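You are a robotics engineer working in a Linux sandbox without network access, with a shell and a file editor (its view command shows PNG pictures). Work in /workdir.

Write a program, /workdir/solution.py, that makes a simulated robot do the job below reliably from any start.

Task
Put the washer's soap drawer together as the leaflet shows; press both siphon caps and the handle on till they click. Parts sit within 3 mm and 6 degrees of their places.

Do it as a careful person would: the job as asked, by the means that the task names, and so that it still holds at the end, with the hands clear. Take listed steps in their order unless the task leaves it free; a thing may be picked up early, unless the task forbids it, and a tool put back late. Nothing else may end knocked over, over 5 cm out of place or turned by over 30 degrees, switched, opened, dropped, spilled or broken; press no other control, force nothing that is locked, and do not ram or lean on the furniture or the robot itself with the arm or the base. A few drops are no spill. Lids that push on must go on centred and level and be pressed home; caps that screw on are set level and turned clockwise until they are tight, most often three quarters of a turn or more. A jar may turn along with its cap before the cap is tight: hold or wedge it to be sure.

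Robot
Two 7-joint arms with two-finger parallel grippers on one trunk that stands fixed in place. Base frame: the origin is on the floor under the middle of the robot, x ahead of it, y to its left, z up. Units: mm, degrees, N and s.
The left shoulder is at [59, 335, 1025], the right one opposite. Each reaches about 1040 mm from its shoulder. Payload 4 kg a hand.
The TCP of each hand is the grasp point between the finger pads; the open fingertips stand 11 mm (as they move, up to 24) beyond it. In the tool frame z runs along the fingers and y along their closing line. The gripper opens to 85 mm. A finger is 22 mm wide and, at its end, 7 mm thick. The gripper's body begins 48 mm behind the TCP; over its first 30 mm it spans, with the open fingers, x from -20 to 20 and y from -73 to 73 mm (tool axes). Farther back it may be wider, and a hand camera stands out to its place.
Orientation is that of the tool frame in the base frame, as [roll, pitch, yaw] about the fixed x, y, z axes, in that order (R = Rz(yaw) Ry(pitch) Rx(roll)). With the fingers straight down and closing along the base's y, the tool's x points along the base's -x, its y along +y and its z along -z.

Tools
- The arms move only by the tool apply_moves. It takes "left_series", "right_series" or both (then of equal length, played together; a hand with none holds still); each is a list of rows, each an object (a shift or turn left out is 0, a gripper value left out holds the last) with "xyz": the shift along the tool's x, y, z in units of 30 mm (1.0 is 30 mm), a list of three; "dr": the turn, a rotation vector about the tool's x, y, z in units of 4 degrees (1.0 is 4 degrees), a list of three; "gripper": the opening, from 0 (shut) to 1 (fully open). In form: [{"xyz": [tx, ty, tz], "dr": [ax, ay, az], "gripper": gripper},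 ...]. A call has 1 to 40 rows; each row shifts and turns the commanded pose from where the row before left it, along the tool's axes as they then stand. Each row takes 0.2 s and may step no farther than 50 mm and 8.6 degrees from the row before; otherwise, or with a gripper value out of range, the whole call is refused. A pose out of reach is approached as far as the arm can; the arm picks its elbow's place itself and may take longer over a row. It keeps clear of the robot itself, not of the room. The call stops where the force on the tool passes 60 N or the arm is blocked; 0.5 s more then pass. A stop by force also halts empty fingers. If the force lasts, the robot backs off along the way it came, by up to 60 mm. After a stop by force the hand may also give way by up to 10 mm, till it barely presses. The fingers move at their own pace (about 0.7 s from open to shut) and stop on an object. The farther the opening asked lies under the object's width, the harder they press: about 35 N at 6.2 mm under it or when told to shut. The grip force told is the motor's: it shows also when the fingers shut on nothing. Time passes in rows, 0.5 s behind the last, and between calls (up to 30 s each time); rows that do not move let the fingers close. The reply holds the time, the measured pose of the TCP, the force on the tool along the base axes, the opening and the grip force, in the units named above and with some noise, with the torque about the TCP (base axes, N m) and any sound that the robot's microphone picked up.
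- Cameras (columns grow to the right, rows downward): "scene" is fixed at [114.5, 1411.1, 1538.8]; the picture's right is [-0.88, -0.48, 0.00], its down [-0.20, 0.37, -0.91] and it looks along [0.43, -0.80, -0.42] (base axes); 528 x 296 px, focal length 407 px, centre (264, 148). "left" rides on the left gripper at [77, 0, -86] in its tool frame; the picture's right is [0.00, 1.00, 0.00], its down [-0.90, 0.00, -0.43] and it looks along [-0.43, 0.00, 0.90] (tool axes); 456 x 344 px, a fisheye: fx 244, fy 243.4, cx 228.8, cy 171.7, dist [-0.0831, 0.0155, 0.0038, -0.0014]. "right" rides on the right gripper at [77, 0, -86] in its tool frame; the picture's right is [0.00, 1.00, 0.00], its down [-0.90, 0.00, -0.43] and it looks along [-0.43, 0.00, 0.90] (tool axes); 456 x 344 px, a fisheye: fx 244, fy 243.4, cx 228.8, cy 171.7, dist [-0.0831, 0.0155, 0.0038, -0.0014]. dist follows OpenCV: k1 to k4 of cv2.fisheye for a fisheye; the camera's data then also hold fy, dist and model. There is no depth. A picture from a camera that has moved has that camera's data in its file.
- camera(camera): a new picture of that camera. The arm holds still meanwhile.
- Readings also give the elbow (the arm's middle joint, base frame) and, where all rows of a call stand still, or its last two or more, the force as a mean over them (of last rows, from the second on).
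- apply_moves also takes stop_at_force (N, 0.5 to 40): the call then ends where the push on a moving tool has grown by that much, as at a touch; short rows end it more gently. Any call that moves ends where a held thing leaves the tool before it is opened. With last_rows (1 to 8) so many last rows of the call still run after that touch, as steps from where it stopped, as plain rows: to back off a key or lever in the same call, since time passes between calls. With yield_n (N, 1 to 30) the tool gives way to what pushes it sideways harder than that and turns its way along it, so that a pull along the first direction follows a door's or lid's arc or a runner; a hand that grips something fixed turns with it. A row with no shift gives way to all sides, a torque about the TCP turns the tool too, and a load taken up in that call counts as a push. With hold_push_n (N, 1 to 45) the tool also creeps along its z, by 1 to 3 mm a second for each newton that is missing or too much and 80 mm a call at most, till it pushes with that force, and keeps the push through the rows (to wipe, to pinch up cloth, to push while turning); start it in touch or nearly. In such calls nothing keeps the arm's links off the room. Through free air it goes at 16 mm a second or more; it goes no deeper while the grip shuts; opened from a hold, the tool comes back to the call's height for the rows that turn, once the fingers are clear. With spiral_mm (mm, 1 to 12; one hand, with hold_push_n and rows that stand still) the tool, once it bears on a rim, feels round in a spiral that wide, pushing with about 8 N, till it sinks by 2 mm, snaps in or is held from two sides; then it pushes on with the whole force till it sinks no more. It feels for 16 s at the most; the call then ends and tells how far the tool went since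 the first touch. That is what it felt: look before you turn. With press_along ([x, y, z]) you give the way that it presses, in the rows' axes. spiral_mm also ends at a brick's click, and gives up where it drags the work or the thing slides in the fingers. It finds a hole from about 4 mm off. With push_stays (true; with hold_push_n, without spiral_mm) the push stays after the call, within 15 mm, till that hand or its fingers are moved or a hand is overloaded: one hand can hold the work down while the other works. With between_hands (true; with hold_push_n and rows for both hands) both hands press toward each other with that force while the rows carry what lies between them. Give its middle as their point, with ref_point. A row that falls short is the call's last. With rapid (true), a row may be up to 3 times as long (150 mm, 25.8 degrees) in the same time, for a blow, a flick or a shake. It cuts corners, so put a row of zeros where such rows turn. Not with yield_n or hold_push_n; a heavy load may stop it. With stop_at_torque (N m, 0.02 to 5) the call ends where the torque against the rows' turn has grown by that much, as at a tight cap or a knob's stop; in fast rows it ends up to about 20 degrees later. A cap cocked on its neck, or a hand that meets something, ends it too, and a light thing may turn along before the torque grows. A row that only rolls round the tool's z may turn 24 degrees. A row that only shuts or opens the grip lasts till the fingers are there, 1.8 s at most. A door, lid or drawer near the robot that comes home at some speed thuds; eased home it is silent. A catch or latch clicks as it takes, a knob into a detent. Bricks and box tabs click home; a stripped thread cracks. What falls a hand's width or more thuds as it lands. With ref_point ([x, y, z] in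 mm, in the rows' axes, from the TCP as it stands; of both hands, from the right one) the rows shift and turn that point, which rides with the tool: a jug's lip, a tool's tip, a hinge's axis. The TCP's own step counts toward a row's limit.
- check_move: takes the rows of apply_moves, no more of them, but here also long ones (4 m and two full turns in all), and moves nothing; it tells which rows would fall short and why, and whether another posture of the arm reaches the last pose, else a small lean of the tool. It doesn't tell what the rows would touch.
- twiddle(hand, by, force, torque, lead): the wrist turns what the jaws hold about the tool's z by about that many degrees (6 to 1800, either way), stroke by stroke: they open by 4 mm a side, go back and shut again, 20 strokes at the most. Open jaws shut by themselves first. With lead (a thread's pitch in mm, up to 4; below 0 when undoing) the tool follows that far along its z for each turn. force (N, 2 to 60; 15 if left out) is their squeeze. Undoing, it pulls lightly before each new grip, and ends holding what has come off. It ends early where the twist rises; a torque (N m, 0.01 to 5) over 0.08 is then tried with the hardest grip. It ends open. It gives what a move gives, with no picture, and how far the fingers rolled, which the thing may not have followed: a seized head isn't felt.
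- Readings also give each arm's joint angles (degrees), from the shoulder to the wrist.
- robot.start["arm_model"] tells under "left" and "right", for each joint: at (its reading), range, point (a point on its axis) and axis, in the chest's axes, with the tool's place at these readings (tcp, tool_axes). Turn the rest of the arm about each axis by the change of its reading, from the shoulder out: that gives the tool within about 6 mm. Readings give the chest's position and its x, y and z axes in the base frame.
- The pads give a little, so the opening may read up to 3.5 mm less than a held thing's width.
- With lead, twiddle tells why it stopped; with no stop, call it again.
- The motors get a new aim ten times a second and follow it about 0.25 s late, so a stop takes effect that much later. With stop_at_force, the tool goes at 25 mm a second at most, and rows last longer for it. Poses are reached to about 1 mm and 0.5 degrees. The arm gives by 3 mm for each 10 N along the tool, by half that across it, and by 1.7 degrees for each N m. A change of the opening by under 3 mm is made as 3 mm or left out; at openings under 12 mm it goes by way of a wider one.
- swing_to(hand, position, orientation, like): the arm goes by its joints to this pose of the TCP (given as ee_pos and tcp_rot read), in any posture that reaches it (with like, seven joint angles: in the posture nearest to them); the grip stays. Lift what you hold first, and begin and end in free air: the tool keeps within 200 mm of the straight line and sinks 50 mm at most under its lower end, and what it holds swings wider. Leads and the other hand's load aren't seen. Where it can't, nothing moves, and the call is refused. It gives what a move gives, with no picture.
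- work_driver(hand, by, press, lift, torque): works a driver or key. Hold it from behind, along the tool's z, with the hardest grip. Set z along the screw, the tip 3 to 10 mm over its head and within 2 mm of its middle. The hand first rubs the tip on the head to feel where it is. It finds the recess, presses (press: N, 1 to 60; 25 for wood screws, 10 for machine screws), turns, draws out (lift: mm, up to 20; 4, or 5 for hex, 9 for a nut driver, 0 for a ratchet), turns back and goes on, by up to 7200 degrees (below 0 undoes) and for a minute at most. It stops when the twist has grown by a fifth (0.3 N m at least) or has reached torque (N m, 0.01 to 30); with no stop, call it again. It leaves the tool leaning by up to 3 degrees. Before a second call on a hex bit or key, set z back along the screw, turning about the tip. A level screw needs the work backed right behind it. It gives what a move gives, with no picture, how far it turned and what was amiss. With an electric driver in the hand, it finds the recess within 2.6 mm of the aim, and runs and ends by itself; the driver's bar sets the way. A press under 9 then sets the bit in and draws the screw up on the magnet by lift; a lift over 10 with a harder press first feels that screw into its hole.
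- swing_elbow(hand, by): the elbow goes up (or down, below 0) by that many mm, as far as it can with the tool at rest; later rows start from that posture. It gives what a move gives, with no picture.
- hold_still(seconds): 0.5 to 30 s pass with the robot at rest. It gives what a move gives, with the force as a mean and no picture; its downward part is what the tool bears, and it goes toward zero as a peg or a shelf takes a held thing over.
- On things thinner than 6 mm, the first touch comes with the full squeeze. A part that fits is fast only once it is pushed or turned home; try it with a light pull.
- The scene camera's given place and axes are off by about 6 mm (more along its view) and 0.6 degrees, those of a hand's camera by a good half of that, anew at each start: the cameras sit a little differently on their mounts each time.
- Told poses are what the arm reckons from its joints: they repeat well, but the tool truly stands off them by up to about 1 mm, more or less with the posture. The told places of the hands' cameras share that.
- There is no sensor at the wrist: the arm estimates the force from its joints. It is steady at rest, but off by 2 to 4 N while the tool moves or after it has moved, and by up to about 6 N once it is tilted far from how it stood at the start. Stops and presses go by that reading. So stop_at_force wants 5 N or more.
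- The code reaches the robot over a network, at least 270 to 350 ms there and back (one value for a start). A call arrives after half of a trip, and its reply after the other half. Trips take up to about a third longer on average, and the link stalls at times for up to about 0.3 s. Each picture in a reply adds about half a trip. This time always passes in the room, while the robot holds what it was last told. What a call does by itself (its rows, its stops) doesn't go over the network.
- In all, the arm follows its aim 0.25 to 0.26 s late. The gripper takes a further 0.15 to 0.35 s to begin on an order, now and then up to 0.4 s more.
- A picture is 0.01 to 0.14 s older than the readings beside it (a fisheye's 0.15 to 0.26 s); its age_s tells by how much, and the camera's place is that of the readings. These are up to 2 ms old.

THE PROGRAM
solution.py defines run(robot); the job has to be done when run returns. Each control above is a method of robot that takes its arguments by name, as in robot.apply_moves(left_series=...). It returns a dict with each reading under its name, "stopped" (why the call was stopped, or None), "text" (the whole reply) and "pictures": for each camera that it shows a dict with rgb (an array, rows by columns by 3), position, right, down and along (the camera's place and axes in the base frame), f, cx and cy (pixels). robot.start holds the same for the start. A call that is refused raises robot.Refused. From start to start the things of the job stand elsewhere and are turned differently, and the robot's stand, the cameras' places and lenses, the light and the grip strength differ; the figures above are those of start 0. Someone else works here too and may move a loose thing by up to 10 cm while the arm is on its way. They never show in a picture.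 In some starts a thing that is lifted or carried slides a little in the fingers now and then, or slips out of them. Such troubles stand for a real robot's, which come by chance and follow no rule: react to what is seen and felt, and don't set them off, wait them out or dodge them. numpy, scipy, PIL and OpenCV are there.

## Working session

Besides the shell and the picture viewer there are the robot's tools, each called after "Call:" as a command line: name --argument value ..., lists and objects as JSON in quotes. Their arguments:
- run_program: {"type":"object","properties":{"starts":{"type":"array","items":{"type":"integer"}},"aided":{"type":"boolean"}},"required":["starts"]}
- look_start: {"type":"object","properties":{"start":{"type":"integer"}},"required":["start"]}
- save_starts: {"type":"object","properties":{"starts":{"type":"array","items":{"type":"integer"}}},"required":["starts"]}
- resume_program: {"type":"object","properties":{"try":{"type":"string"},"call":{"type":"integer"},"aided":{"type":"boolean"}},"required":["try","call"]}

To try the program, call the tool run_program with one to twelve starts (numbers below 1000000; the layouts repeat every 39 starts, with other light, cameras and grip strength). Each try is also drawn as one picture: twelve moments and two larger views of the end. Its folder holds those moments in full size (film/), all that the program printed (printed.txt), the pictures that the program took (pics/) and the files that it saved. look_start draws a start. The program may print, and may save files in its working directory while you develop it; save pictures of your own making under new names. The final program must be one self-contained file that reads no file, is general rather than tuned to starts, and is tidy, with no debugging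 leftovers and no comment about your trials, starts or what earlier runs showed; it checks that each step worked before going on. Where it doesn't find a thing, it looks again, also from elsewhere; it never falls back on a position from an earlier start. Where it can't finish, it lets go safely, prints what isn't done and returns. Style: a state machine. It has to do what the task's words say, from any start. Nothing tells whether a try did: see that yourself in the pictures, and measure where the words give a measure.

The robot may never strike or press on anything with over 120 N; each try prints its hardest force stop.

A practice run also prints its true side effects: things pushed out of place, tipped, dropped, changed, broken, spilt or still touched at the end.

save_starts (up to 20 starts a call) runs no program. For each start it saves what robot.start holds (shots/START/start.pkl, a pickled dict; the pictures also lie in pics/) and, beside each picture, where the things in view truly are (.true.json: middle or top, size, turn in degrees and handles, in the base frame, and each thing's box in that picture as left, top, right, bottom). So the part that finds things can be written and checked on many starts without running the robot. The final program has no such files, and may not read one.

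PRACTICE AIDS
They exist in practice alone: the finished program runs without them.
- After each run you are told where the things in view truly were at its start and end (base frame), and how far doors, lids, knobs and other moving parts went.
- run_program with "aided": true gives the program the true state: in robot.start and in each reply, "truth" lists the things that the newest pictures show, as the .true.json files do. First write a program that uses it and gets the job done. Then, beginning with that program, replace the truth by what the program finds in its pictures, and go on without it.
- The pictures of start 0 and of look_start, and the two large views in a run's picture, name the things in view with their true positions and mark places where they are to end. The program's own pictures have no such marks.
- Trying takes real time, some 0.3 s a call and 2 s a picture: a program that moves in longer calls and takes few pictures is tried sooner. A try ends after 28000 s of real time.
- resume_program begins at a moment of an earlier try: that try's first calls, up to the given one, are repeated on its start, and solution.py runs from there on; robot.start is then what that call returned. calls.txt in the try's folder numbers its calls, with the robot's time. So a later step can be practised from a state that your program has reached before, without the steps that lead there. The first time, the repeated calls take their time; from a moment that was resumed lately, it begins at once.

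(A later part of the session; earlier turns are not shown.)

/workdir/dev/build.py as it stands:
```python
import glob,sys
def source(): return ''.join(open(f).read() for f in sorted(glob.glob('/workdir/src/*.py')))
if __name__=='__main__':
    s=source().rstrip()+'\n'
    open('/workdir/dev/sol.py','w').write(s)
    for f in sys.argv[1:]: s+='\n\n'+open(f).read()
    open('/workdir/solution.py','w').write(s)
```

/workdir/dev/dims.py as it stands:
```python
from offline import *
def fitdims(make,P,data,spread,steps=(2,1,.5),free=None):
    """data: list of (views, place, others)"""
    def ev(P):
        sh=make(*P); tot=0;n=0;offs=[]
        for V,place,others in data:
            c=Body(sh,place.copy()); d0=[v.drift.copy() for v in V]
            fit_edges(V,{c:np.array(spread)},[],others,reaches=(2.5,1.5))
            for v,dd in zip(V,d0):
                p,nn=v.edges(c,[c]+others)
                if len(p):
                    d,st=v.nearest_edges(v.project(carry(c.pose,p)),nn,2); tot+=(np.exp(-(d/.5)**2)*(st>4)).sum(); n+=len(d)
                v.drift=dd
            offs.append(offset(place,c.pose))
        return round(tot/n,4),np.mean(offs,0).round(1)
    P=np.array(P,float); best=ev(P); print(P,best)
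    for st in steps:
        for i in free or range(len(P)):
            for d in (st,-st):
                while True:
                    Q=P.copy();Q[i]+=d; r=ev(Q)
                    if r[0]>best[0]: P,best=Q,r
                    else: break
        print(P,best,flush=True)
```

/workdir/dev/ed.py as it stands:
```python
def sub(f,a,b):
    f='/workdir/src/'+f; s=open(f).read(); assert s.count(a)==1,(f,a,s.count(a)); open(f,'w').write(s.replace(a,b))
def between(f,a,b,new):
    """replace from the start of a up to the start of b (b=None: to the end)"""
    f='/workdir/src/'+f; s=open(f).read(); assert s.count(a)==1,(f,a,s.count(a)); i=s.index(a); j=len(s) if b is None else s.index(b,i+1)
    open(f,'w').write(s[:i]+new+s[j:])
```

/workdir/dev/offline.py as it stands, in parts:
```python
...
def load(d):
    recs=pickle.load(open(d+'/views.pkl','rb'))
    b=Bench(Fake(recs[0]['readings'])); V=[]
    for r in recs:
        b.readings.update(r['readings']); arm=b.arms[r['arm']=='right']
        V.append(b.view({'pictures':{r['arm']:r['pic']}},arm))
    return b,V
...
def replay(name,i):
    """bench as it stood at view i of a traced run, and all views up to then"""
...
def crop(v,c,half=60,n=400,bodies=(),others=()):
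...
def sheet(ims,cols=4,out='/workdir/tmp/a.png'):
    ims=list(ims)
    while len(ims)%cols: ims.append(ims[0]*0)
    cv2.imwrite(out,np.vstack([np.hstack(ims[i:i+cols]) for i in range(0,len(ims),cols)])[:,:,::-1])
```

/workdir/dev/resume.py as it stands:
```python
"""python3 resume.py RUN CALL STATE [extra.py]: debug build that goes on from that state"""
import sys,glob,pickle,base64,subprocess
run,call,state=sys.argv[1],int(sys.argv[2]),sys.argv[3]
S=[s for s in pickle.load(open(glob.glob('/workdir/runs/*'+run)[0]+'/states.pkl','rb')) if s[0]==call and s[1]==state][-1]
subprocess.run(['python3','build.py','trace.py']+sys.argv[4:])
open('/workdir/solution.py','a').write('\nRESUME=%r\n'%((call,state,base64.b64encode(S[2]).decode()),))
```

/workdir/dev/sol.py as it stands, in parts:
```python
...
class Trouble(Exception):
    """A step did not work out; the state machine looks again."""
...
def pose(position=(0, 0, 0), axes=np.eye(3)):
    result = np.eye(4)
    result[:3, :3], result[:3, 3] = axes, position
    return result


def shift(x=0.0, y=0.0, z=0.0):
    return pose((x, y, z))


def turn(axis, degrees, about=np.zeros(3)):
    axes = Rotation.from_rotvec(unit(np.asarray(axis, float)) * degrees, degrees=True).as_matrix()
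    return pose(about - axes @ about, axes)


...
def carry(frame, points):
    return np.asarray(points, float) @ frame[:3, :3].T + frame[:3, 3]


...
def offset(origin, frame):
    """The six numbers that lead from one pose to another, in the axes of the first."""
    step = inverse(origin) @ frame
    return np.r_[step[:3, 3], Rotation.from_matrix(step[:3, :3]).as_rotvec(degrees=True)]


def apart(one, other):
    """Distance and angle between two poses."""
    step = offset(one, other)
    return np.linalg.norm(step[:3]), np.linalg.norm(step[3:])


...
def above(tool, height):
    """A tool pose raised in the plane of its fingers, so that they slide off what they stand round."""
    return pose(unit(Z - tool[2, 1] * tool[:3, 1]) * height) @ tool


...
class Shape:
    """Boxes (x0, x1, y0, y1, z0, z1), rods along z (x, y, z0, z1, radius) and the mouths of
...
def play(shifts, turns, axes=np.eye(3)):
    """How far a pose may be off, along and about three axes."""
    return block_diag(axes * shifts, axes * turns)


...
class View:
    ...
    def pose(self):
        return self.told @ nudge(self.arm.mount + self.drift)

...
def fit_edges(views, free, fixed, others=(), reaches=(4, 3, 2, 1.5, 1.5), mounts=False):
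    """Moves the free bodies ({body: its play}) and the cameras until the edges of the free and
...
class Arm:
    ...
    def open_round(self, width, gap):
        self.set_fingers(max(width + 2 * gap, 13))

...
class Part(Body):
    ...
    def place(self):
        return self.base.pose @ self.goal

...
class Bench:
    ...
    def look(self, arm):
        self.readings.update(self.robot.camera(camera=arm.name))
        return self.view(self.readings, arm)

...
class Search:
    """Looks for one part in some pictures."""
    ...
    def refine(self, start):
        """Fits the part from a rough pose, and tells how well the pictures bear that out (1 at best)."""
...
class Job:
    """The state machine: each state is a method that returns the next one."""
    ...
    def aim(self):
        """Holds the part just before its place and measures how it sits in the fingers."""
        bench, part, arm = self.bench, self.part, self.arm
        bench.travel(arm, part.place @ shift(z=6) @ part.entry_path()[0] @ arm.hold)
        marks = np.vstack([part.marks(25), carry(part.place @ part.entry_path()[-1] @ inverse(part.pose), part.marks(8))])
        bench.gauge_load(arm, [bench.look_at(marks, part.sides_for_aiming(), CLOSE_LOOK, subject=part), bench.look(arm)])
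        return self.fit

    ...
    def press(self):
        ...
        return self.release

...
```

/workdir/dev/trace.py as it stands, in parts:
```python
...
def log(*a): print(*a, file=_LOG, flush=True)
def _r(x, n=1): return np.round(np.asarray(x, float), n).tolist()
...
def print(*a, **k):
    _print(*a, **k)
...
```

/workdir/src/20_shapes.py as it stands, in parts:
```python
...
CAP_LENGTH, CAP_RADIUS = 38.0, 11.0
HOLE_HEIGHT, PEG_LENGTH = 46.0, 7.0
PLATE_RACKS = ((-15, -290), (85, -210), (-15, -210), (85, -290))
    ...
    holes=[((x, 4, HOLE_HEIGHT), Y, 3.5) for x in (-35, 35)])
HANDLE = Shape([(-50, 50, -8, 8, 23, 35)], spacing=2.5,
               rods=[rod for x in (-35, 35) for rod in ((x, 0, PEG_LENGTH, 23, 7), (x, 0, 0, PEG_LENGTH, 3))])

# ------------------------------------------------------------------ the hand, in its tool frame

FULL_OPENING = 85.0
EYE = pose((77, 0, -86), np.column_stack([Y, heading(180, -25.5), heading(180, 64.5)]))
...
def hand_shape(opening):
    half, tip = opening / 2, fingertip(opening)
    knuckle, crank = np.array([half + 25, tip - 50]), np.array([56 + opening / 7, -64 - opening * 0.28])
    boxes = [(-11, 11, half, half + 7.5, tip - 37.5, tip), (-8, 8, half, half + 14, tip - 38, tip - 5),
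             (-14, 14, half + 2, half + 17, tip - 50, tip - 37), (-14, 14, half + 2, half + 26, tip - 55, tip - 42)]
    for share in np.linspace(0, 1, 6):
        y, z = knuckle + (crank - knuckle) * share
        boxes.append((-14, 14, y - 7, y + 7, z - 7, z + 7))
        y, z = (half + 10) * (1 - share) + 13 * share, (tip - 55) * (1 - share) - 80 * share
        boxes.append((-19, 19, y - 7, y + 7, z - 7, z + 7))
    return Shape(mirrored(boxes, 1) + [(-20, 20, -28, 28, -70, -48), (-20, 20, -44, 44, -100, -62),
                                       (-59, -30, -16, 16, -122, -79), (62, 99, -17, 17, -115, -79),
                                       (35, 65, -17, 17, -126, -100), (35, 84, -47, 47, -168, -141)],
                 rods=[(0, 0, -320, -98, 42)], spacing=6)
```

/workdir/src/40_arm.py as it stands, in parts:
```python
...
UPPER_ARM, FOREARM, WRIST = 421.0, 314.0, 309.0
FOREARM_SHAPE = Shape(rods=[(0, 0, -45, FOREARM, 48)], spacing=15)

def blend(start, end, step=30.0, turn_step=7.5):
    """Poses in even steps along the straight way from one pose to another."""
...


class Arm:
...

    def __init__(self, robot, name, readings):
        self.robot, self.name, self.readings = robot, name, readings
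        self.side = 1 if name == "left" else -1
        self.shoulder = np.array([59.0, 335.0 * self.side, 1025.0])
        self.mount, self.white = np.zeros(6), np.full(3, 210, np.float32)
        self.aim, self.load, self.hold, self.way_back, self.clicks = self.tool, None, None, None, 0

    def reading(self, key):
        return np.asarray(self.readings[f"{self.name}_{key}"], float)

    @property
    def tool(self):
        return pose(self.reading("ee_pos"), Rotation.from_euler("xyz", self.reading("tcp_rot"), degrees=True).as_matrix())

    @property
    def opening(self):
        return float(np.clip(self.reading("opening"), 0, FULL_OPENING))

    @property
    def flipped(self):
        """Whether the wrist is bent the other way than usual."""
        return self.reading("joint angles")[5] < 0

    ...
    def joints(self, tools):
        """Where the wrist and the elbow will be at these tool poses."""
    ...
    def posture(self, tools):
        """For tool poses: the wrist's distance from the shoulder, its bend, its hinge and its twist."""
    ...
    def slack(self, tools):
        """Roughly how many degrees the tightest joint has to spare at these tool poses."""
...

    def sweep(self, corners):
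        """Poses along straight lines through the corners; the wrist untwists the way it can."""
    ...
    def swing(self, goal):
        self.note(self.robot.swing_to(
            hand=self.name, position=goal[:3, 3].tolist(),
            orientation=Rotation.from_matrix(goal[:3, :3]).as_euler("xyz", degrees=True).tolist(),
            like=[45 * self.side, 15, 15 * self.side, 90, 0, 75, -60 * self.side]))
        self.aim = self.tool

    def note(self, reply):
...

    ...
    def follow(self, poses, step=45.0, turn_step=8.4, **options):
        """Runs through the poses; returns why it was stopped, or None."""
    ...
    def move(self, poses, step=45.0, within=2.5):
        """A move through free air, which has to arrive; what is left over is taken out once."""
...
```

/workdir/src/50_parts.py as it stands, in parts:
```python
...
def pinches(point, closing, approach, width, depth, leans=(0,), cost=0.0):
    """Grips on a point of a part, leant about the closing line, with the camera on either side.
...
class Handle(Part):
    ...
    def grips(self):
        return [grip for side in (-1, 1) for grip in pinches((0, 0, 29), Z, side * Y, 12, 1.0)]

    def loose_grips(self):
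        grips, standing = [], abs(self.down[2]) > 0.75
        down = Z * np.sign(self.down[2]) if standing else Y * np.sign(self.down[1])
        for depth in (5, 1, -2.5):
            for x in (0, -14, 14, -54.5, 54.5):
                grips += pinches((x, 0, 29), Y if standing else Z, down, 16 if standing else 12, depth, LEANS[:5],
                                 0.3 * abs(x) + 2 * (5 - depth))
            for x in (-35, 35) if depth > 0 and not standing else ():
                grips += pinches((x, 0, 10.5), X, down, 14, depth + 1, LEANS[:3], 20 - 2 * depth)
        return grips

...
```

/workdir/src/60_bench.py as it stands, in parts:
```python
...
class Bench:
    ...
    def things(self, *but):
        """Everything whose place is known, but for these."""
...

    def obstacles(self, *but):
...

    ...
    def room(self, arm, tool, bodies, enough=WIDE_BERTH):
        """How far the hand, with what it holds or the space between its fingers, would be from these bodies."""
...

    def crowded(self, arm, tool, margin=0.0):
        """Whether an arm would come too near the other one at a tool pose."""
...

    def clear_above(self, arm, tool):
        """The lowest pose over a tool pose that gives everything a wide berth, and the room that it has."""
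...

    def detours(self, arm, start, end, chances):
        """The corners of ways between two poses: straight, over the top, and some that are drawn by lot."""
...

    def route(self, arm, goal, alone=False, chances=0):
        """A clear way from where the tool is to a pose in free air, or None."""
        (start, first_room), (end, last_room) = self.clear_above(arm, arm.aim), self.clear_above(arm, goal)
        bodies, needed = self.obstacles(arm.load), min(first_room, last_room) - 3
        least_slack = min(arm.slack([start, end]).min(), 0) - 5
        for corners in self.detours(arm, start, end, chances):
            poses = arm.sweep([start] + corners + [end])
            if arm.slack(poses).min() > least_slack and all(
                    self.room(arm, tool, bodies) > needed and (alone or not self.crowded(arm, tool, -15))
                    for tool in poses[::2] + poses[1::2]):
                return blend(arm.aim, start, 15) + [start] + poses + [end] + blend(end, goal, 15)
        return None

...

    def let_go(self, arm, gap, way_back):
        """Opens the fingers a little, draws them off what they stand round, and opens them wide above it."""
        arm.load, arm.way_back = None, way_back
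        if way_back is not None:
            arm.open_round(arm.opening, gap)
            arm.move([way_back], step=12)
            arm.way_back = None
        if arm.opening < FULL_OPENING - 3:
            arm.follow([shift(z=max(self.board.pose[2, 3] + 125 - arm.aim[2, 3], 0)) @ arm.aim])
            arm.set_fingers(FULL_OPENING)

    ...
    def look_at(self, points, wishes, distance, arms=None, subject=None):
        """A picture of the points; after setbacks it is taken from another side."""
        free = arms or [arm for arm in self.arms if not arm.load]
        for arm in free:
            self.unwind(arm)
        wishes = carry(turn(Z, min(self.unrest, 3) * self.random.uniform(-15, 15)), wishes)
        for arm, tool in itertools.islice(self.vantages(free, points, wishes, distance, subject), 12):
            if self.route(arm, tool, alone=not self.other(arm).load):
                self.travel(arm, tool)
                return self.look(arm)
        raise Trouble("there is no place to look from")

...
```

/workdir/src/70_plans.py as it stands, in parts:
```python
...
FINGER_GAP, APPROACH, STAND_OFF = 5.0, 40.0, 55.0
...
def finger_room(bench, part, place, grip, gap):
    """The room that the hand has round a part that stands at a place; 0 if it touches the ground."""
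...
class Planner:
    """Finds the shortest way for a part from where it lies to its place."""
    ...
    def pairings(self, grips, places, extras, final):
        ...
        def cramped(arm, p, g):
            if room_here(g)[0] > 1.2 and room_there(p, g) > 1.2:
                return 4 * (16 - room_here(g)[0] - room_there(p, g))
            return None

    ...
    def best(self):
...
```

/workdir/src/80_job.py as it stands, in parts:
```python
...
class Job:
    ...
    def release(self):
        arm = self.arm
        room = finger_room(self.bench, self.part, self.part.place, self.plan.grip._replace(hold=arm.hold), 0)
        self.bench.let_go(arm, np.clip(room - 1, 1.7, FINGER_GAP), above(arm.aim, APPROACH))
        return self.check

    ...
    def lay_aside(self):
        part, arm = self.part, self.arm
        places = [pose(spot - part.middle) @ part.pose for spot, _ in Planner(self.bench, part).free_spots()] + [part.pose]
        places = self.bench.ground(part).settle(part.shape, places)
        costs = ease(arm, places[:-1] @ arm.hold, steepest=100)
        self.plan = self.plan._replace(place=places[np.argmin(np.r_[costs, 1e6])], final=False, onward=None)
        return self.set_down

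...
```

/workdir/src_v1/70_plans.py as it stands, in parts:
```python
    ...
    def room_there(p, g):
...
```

Call:
resume_program --try "017_start8" --call 357

```text
start 8: the program ran to its end; ended at 1066 s after 18 calls; force stops 0; side effects: none; picture: runs/020_start8/film.png
truly, at the start (base frame, mm): long divider middle [528.0, 30.0, 785.0], turned -90.0 degrees; short divider middle [713.0, -160.0, 784.0], turned -90.0 degrees; gel flap middle [713.0, -240.0, 784.0], turned -90.0 degrees; sieve middle [613.0, -160.0, 784.0], turned -90.0 degrees; short divider middle [613.0, -240.0, 784.0], turned -90.0 degrees; softener cover middle [555.0, 223.0, 763.0], turned 4.0 degrees; front panel middle [678.0, 350.0, 790.0], turned 180.0 degrees; siphon cap middle [591.0, -281.0, 761.0], turned 134.0 degrees; siphon cap middle [649.0, -210.0, 761.0], turned 18.0 degrees; drawer handle middle [588.0, 299.0, 758.0], turned -13.0 degrees; soap drawer job board middle [628.0, 50.0, 752.0], turned -90.0 degrees; soap drawer shell middle [683.0, 34.0, 778.0], turned -90.0 degrees
truly, at the end (base frame, mm): long divider middle [683.0, 29.0, 789.0], turned -90.0 degrees; short divider middle [650.0, 49.0, 788.0], turned -90.0 degrees; gel flap middle [718.0, 68.0, 788.0], turned 90.0 degrees; sieve middle [718.0, -56.0, 788.0], turned -91.0 degrees; short divider middle [650.0, -21.0, 788.0], turned -90.0 degrees; softener cover middle [650.0, 100.0, 813.0], turned -90.0 degrees; front panel middle [685.0, 157.0, 790.0], turned -180.0 degrees; siphon cap middle [650.0, 14.0, 775.0], turned -127.0 degrees; drawer handle middle [588.0, 299.0, 758.0], turned -13.0 degrees; soap drawer job board middle [628.0, 50.0, 752.0], turned -90.0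 degrees; soap drawer shell middle [684.0, 33.0, 778.0], turned -90.0 degrees; soap drawer leaflet middle [882.0, 29.0, 873.0], turned -89.0 degrees; yellow thread cone middle [678.0, 260.0, 514.0], turned -90.0 degrees
Not done: handle
```

```bash
cd /workdir/dev; cut -c1-900 ../runs/020_start8/log.txt
```

```text
start [682.0, 162.0, 876.0] [5.0, 49.0, -23.0, 67.0, 24.0, 58.0, -31.0] [376.0, 308.0, 1302.0] [364.0, 275.0, 1309.0] 1001.0
{'stopped': None, 'text': 'every row is in reach', 'every row is in reach': ''}
{'stopped': None, 'text': 'left hand would fall short: row 3, 4, 5, 6, 7, 8, 9 (row 3: joint 4 at its end (1 is at the shoulder); short by 7.0 mm and 0.0 degrees; no clear posture reaches the last pose from here)', 'left hand would fall short': 'row 3, 4, 5, 6, 7, 8, 9 (row 3: joint 4 at its end (1 is at the shoulder); short by 7.0 mm and 0.0 degrees; no clear posture reaches the last pose from here)'}
left hand would fall short: row 6, 7, 8, 9 (row 6: joint 7 at its end (1 is at the shoulder); short by 1.0 mm and 9.0 degrees; another posture of the arm reaches the last pose)
left hand would fall short: row 6, 7, 8, 9 (row 6: joint 7 at its end (1 is at the shoulder); short by 2.0 mm and 40.0 degrees; another posture of the arm reaches the last pose)
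went [686.0, 239.0, 869.0] [-24.0, 64.0, -29.0, 58.0, -21.0, 71.0, -73.0] [402.0, 485.0, 1215.0] [412.0, 434.0, 1232.0] 1014.2
went [686.0, 238.0, 870.0] [-30.0, 69.0, -49.0, 58.0, -2.0, 68.0, 5.0] [395.0, 530.0, 1182.0] [412.0, 433.0, 1233.0] 1019.0
went [685.0, 239.0, 869.0] [-16.0, 61.0, -10.0, 58.0, -38.0, 76.0, -155.0] [411.0, 436.0, 1232.0] [412.0, 434.0, 1233.0] 1026.4
went [685.0, 238.0, 870.0] [-34.0, 76.0, -68.0, 58.0, 19.0, 69.0, 84.0] [392.0, 565.0, 1134.0] [411.0, 434.0, 1234.0] 1037.2
elbow [685.0, 238.0, 870.0] [-19.0, 61.0, -17.0, 59.0, -32.0, 73.0, 112.0] [406.0, 456.0, 1229.0] [411.0, 434.0, 1234.0] 1040.2
[-0.1, -1.1, -1.9]
right_wrist_torque: [0.23, 0.13, -0.06]
right_opening: 85.3
right_grasp_force: 0.1
right_joint angles: [0.1, 15.0, 46.8, 94.6, -11.4, 75.3, 78.5]
right_elbow: [173.9, -337.0, 1430.1]
chest position: [0.1, 0.0, 1024.7]
chest axes: [[1.0, 0.0, 0.0], [0.0, 1.0, 0.0], [0.0, 0.0, 1.0]]
swung [380.0, 560.0, 1039.0] [90.0, -41.0, 84.0, 95.0, 41.0, 90.0, 23.0] [69.0, 604.0, 1345.0] [112.0, 421.0, 1434.0] 1050.3
went [600.0, 200.0, 930.0] [162.0, -54.0, 113.0, 74.0, 49.0, 82.0, -15.0] [382.0, 423.0, 1280.0] [324.0, 302.0, 1350.0] 1056.1
swung [470.0, 520.0, 1030.0] [109.0, -42.0, 97.0, 86.0, 42.0, 89.0, 19.0] [162.0, 586.0, 1343.0] [179.0, 430.0, 1417.0] 1059.4
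went [600.0, 199.0, 930.0] [162.0, -53.0, 114.0, 74.0, 47.0, 81.0, -14.0] [380.0, 420.0, 1283.0] [325.0, 302.0, 1350.0] 1063.3
elbow [600.0, 199.0, 930.0] [173.0, -42.0, 145.0, 74.0, 24.0, 71.0, 2.0] [340.0, 347.0, 1339.0] [325.0, 302.0, 1350.0] 1065.4
!! Not done: handle
```

```bash
cd /workdir/dev; export OMP_NUM_THREADS=1 OPENBLAS_NUM_THREADS=1; cat > e.py <<'E'
from ed import *
between('60_bench.py','    def route(self','    def let_go(','''    def routes(self, arm, goal, alone, chances):
        """Clear ways from where the tool is to a pose in free air."""
        (start, first_room), (end, last_room) = self.clear_above(arm, arm.aim), self.clear_above(arm, goal)
        bodies, needed = self.obstacles(arm.load), min(first_room, last_room) - 3
        least_slack = min(arm.slack([start, end]).min(), 0) - 5
        for corners in self.detours(arm, start, end, chances):
            poses = arm.sweep([start] + corners + [end])
            if arm.slack(poses).min() > least_slack and all(
                    self.room(arm, tool, bodies) > needed and (alone or not self.crowded(arm, tool, -15))
                    for tool in poses[::2] + poses[1::2]):
                yield blend(arm.aim, start, 15) + [start] + poses + [end] + blend(end, goal, 15)

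    def go(self, arm, goal, chances=0, first=True):
        """Takes the tool to a pose in free air, if it can; if it goes first, a free hand makes way for it."""
        self.unwind(arm)
        other = self.other(arm)
        first = first and not other.load
        for poses in itertools.islice(self.routes(arm, goal, first, chances), 2 + chances // 10):
            if first and any(self.crowded(arm, tool, 40) for tool in poses[::-1]):
                self.park(other)
            if arm.can_follow(poses):
                arm.move(poses)
                return True
        return False

    def travel(self, arm, goal):
        if not self.go(arm, goal, 60):
            self.swing_away(arm)
            if not self.go(arm, goal, 60):
                raise Trouble(f"there is no clear way for the {arm.name} hand")

    def parking_place(self, arm):
        return shift(420, 550 * arm.side, self.board.pose[2, 3] + 280) @ turn(Z, 150 * arm.side) @ turn(Y, 180)

    def park(self, arm):
        if apart(arm.aim, self.parking_place(arm))[0] > 20 and not self.go(arm, self.parking_place(arm), 60, False):
            self.swing_away(arm)

    def swing_away(self, arm):
        """Goes up high, and from there by the joints to the parking place, in the usual posture."""
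        arm.follow([shift(z=max(self.board.pose[2, 3] + 260 - arm.aim[2, 3], 0)) @ arm.aim], step=20)
        arm.swing(self.parking_place(arm))

    def unwind(self, arm):
        """Brings an arm that has strayed from its usual posture back to it."""
        if arm.flipped:
            self.swing_away(arm)
        arm.raise_elbow()

''')
sub('60_bench.py','''        for arm in free:
            self.unwind(arm)
''','')
sub('60_bench.py','''            if self.route(arm, tool, alone=not self.other(arm).load):
                self.travel(arm, tool)
''','''            if self.go(arm, tool):
''')
between('40_arm.py','        """Whether the wrist is bent the other','    @property\n    def hand','''        """Whether the shoulder or the wrist is bent the other way than usual."""
        angles = self.reading("joint angles")
        return abs(angles[0]) > 105 or abs(angles[2]) > 120 or angles[5] < 0

''')
sub('40_arm.py','''like=[45 * self.side, 15, 15 * self.side, 90, 0, 75, -60 * self.side]))
        self.aim = self.tool
''','''like=USUAL_POSTURE))
        self.aim = self.tool

    def raise_elbow(self):
        elbow, usual = self.reading("elbow"), self.joints(self.tool)[1]
        if np.linalg.norm(elbow - usual) > 75 and elbow[2] < usual[2] - 3:
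            self.note(self.robot.swing_elbow(hand=self.name, by=float(usual[2] - elbow[2])))

    def can_follow(self, poses):
        rows = self.rows(poses[::-1 - len(poses) // 40][::-1], np.inf, np.inf)
        return "fall short" not in self.robot.check_move(**{f"{self.name}_series": rows})["text"]
''')
sub('40_arm.py','''FOREARM_SHAPE = ''','''USUAL_POSTURE = [-40, 18, -13, 90, 0, 75, 60]
FOREARM_SHAPE = ''')
E
python3 e.py; cat > t1.py <<'E'
from dims import *
b,V=replay('019_start8',20); p,h=b.parts[8:]
W=V[14:21]; h.pose=h.place
fit_edges(W+V[:4],{p:play(2,2)},[],b.things(p,h),reaches=(4,3,2,2)); 
fit_edges(W,{h:play(2,2),p:play(2,2)},[],b.things(p,h),reaches=(4,3,2,2)); print(offset(h.place,h.pose).round(2))
ims=[crop(v,h.middle,60,400,[h,p]) for v in W[:4]]
fit_edges(V[:4],{p:play(2,2)},[],b.things(p,h),reaches=(4,3,2,2)); 
ims+=[crop(v,carry(p.pose,(s*35,4,46)),14,400,[p]) for v,s in ((V[0],1),(V[0],-1),(V[1],-1),(V[2],1))]
sheet(ims)
recs=pickle.load(open('/workdir/runs/019_start8/views.pkl','rb'))
print([t for t in recs[14]['readings']['truth'] if 'handle' in t['name'] or 'panel' in t['name']])
E
python3 t1.py
```

```text
[ 0.07 -0.38 -0.88 -4.74  0.08  0.14]
[{'name': 'front panel', 'centre': [683.0, 158.0, 790.0], 'size': [160.0, 80.0, 16.0], 'yaw': 180.0, 'tilt': 91, 'foot_top_z': [750.0, 830.0]}, {'name': 'drawer handle', 'centre': [683.0, 176.0, 795.0], 'size': [100.0, 16.0, 35.0], 'yaw': 180.0, 'tilt': 91, 'foot_top_z': [787.0, 803.0]}]
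```

View /workdir/tmp/a.png

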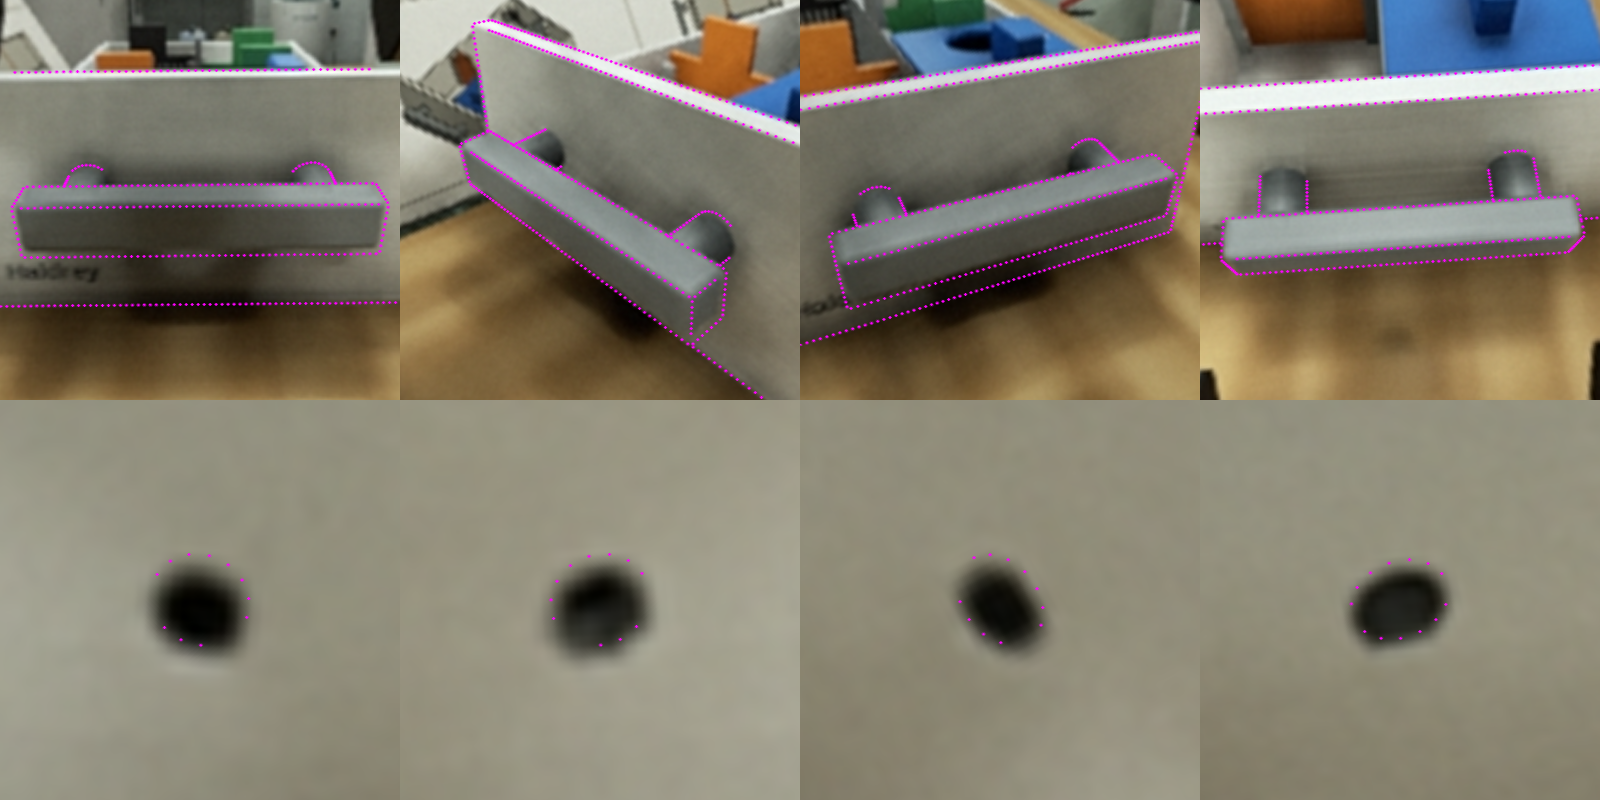

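```bash
cd /workdir/dev; export OMP_NUM_THREADS=1 OPENBLAS_NUM_THREADS=1; cat > t1.py <<'E'
from dims import *
data=[]
for run,j,n in (('019_start8',20,7),('019_start8',6,3),('019_start8',9,3),('017_start8',12,3)):
    b,V=replay(run,j); p,h=b.parts[8:]
    if j==20: h.pose=h.place
    data.append((V[j-n+1:j+1],h.pose,[p]))
def make(s,z0,hx,peg,r,pr,sx):
    return Shape([(-hx+sx,hx-sx,-8+s,8-s,z0,35),(-hx,hx,-8,8,z0+s,35-s)],spacing=2.5,rods=[rod for x in (-35,35) for rod in ((x,0,peg,z0,r),(x,0,0,peg,pr))])
fitdims(make,[1.2,21,50,7,7,3,0],data,play(1.5,2),steps=(.8,.4))
E
python3 t1.py
```

```text
[ 1.2 21.  50.   7.   7.   3.   0. ] (np.float64(0.3682), array([ 0.2, -0.7,  0.4, -1.4,  0.1,  0.1]))
[ 2.  21.8 49.2  7.   7.   2.2  0.8] (np.float64(0.4203), array([0.3, 0.3, 0.5, 0.2, 0. , 0.3]))
[ 1.6 21.4 49.2  7.4  7.   2.6  0.8] (np.float64(0.444), array([ 0.3,  0. ,  0.4, -0.6,  0.1,  0.4]))
```

```bash
cd /workdir/dev; cat > e.py <<'E'
from ed import *
between('20_shapes.py','HANDLE = ','\n\n# ------------------------------------------------------------------ the hand','''HANDLE = Shape([(-48.5, 48.5, -6.4, 6.4, 21, 35), (-49.6, 49.6, -8, 8, 22.6, 33.4)], spacing=2.5,
               rods=[rod for x in (-35, 35) for rod in ((x, 0, PEG_LENGTH, 21, 7), (x, 0, 0, PEG_LENGTH, 2.8))])
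''')
sub('20_shapes.py','HOLE_HEIGHT, PEG_LENGTH = 46.0','HOLE_HEIGHT, PEG_LENGTH = 45.0')
sub('50_parts.py','pinches((0, 0, 29), Z, side * Y, 12, 1.0)','pinches((0, 0, 28), Z, side * Y, 14, 1.0)')
sub('50_parts.py','pinches((x, 0, 29), Y if standing else Z, down, 16 if standing else 12,','pinches((x, 0, 28), Y if standing else Z, down, 16 if standing else 14,')
sub('50_parts.py','pinches((x, 0, 10.5), X,','pinches((x, 0, 8.5), X,')
E
python3 e.py; cat > x_t.py <<'E'
def TWEAK(job):
    b = job.bench; a = job.arm; o = b.other(a)
    def show(tag): a.call([{}] * 4); log(tag, _r(a.tool[:3, 3], 1), _r(a.aim[:3, 3], 1), _r(a.reading('force')), a.opening); b.look(o)
    show('start')
    job.press(); show('pressed')
    a.load = None
    a.open_round(a.opening, 1.7); show('open 1.7')
    for d in (1, 1, -1, -1, -1, -1, -1):
        a.follow([shift(y=d) @ a.aim]); show(d)
    Job.press = lambda job: None
E
python3 resume.py 017_start8 416 press x_t.py
```

```text
(no output)
```

Call:
resume_program --try "017_start8" --call 416

```text
start 8: the program ran to its end; ended at 1206 s after 32 calls; force stops 0; side effects: soapdrawer panel is still touched; picture: runs/021_start8/film.png
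truly, at the start (base frame, mm): long divider middle [528.0, 30.0, 785.0], turned -90.0 degrees; short divider middle [713.0, -160.0, 784.0], turned -90.0 degrees; gel flap middle [713.0, -240.0, 784.0], turned -90.0 degrees; sieve middle [613.0, -160.0, 784.0], turned -90.0 degrees; short divider middle [613.0, -240.0, 784.0], turned -90.0 degrees; softener cover middle [555.0, 223.0, 763.0], turned 4.0 degrees; front panel middle [678.0, 350.0, 790.0], turned 180.0 degrees; siphon cap middle [591.0, -281.0, 761.0], turned 134.0 degrees; siphon cap middle [649.0, -210.0, 761.0], turned 18.0 degrees; drawer handle middle [588.0, 299.0, 758.0], turned -13.0 degrees; soap drawer job board middle [628.0, 50.0, 752.0], turned -90.0 degrees; soap drawer shell middle [683.0, 34.0, 778.0], turned -90.0 degrees
truly, at the end (base frame, mm): long divider middle [683.0, 28.0, 789.0], turned -90.0 degrees; short divider middle [650.0, 49.0, 788.0], turned -90.0 degrees; gel flap middle [718.0, 68.0, 788.0], turned 90.0 degrees; sieve middle [718.0, -57.0, 788.0], turned -90.0 degrees; short divider middle [650.0, -21.0, 788.0], turned -90.0 degrees; softener cover middle [650.0, 99.0, 813.0], turned -90.0 degrees; front panel middle [685.0, 157.0, 790.0], turned 180.0 degrees; siphon cap middle [650.0, 14.0, 775.0], turned -127.0 degrees; drawer handle middle [685.0, 175.0, 796.0], turned 180.0 degrees; soap drawer job board middle [628.0, 50.0, 752.0], turned -90.0 degrees; soap drawer shell middle [684.0, 33.0, 778.0], turned -90.0 degrees; soap drawer leaflet middle [882.0, 29.0, 873.0], turned -89.0 degrees; yellow thread cone middle [678.0, 260.0, 514.0], turned -90.0 degrees; thread stand job board middle [768.0, 50.0, 467.0], turned -90.0 degrees
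Not done: handle
```

```bash
cd /workdir/dev; export OMP_NUM_THREADS=1 OPENBLAS_NUM_THREADS=1; grep -v "call l 4" ../runs/021_start8/log.txt | cut -c1-150; cat > t1.py <<'E'
from offline import *
b,V=replay('021_start8',9)
c=b.parts[9].place[:3,3]+(0,14,10)
sheet([crop(V[i],c,32,400) for i in (0,1,2,3,4,6,8,9)])
E
python3 t1.py
```

```text
start [685.0, 188.3, 818.5] [685.2, 186.3, 818.9] [-0.9, 2.3, -0.4] 14.0
== press [handle] t=1168 cpu=0 views=1 call=418
   call l 3  F [-1.0, 6.0, -1.0] open 14.0 29.8 [-0.3, -0.7, 1.1, 0.2, -0.1, 0.4] 
   call l 3  F [-3.0, 8.0, 0.0] open 14.0 29.5 [-0.2, -0.5, 0.7, 0.3, -0.1, 0.5] 
   call l 3  F [-4.0, 10.0, 1.0] open 14.0 30.0 [-0.6, -0.5, -0.3, 0.4, -0.4, 0.5] heard: snap
pressed [684.5, 186.8, 818.3] [684.5, 186.3, 818.6] [0.8, 0.2, 0.0] 14.0
open 1.7 [684.9, 188.0, 819.4] [684.5, 186.3, 818.6] [1.9, 2.3, 1.9] 17.6
1 [684.3, 187.9, 819.2] [684.5, 187.3, 818.6] [1.8, 1.0, 1.1] 17.6
1 [684.1, 188.0, 818.2] [684.5, 188.3, 818.6] [1.3, 0.4, 1.2] 18.0
-1 [684.9, 187.7, 818.6] [684.5, 187.3, 818.6] [1.3, 2.4, 2.2] 17.6
-1 [684.9, 187.6, 818.6] [684.5, 186.3, 818.6] [1.6, 3.1, 1.7] 17.3
-1 [684.8, 187.5, 818.7] [684.5, 185.3, 818.6] [1.9, 4.4, 1.8] 17.3
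-1 [684.8, 187.3, 818.7] [684.5, 184.3, 818.6] [0.6, 5.5, 2.2] 16.9
   short left [4.0, 0.1] goal [684.0, 183.0, 819.0] [0.02, -0.0, -1.0] model [644.0, 65.0, -19.0] q [3.0, 58.0, -25.0, 58.0, 23.0, 66.0, -25.0] elbow 
-1 [684.8, 187.3, 818.7] [684.5, 183.3, 818.6] [0.5, 5.5, 2.0] 16.9
!! Not done: handle
```

View /workdir/tmp/a.png

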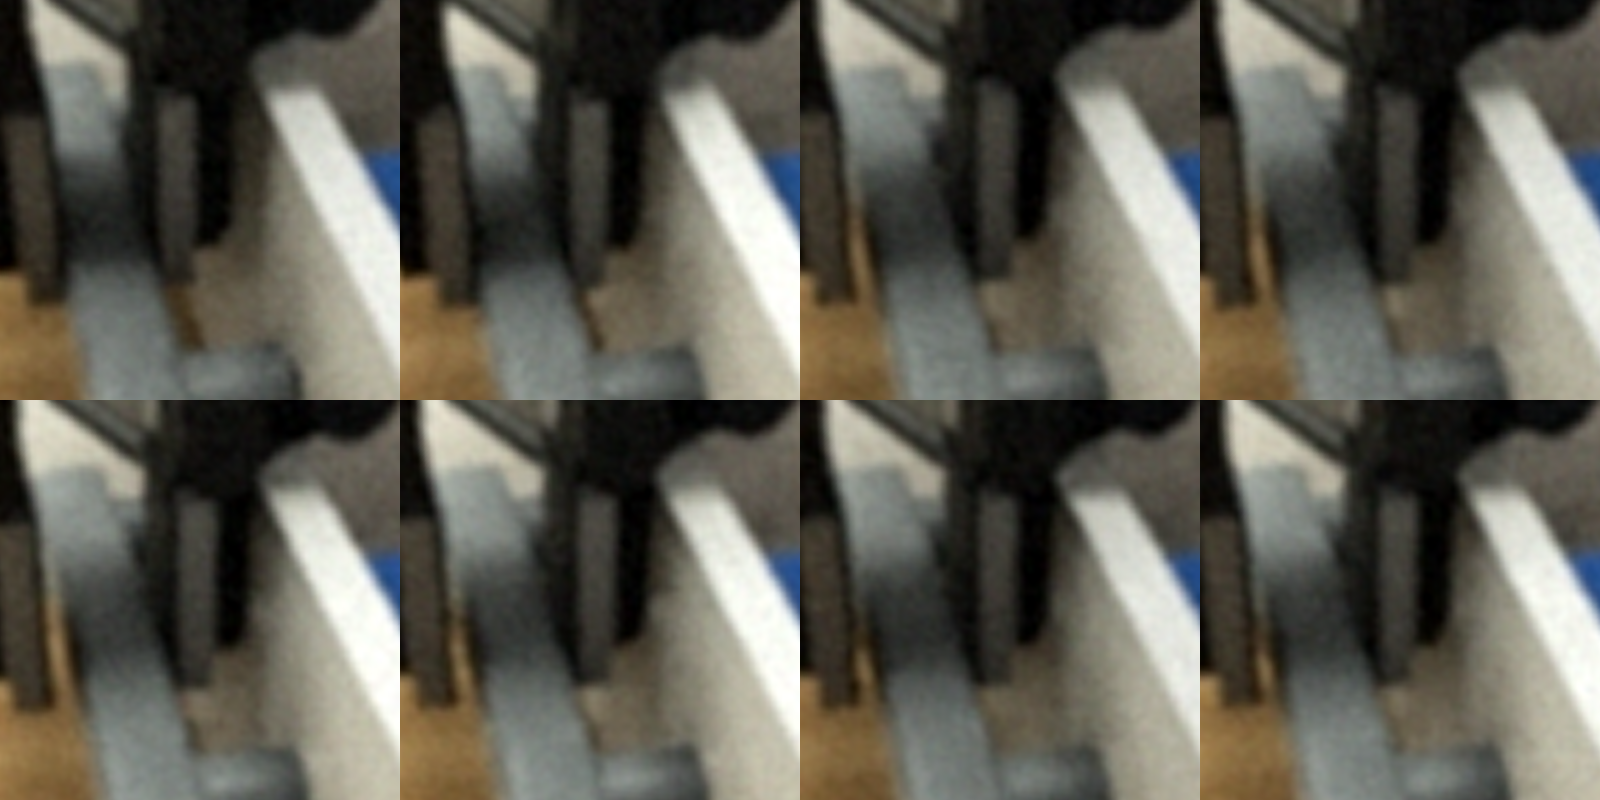

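```bash
cd /workdir/dev; export OMP_NUM_THREADS=1 OPENBLAS_NUM_THREADS=1; cat > e.py <<'E'
from ed import *
sub('20_shapes.py','half, half + 14, tip - 38','half, half + 13, tip - 38')
sub('70_plans.py','room_there(p, g) > 1.2:','room_there(p, g) > (0.5 if final else 1.2):')
sub('80_job.py','''        arm = self.arm
        room = finger_room(self.bench, self.part, self.part.place, self.plan.grip._replace(hold=arm.hold), 0)
        self.bench.let_go(arm, np.clip(room - 1, 1.7, FINGER_GAP), above(arm.aim, APPROACH))
''','''        part, arm = self.part, self.arm
        room = finger_room(self.bench, part, part.place, self.plan.grip._replace(hold=arm.hold), 0)
        self.bench.let_go(arm, np.clip(room - 1, 1.7, FINGER_GAP), pose(5 * part.place[:3, 2]) @ above(arm.aim, APPROACH))
''')
E
python3 e.py; python3 build.py trace.py; python3 - <<'E'
from offline import *
b,V=replay('019_start8',9); h=b.parts[9]
print(Search(b,h,V[7:10]).refine(h.pose))
p=Planner(b,h).best(); print(p.arm.name,p.final,p.onward is not None,p.grip.width, finger_room(b,h,p.place,p.grip,0))
E
```

```text
0.5659655831739961
left True False 14 0.9999999999523652
```

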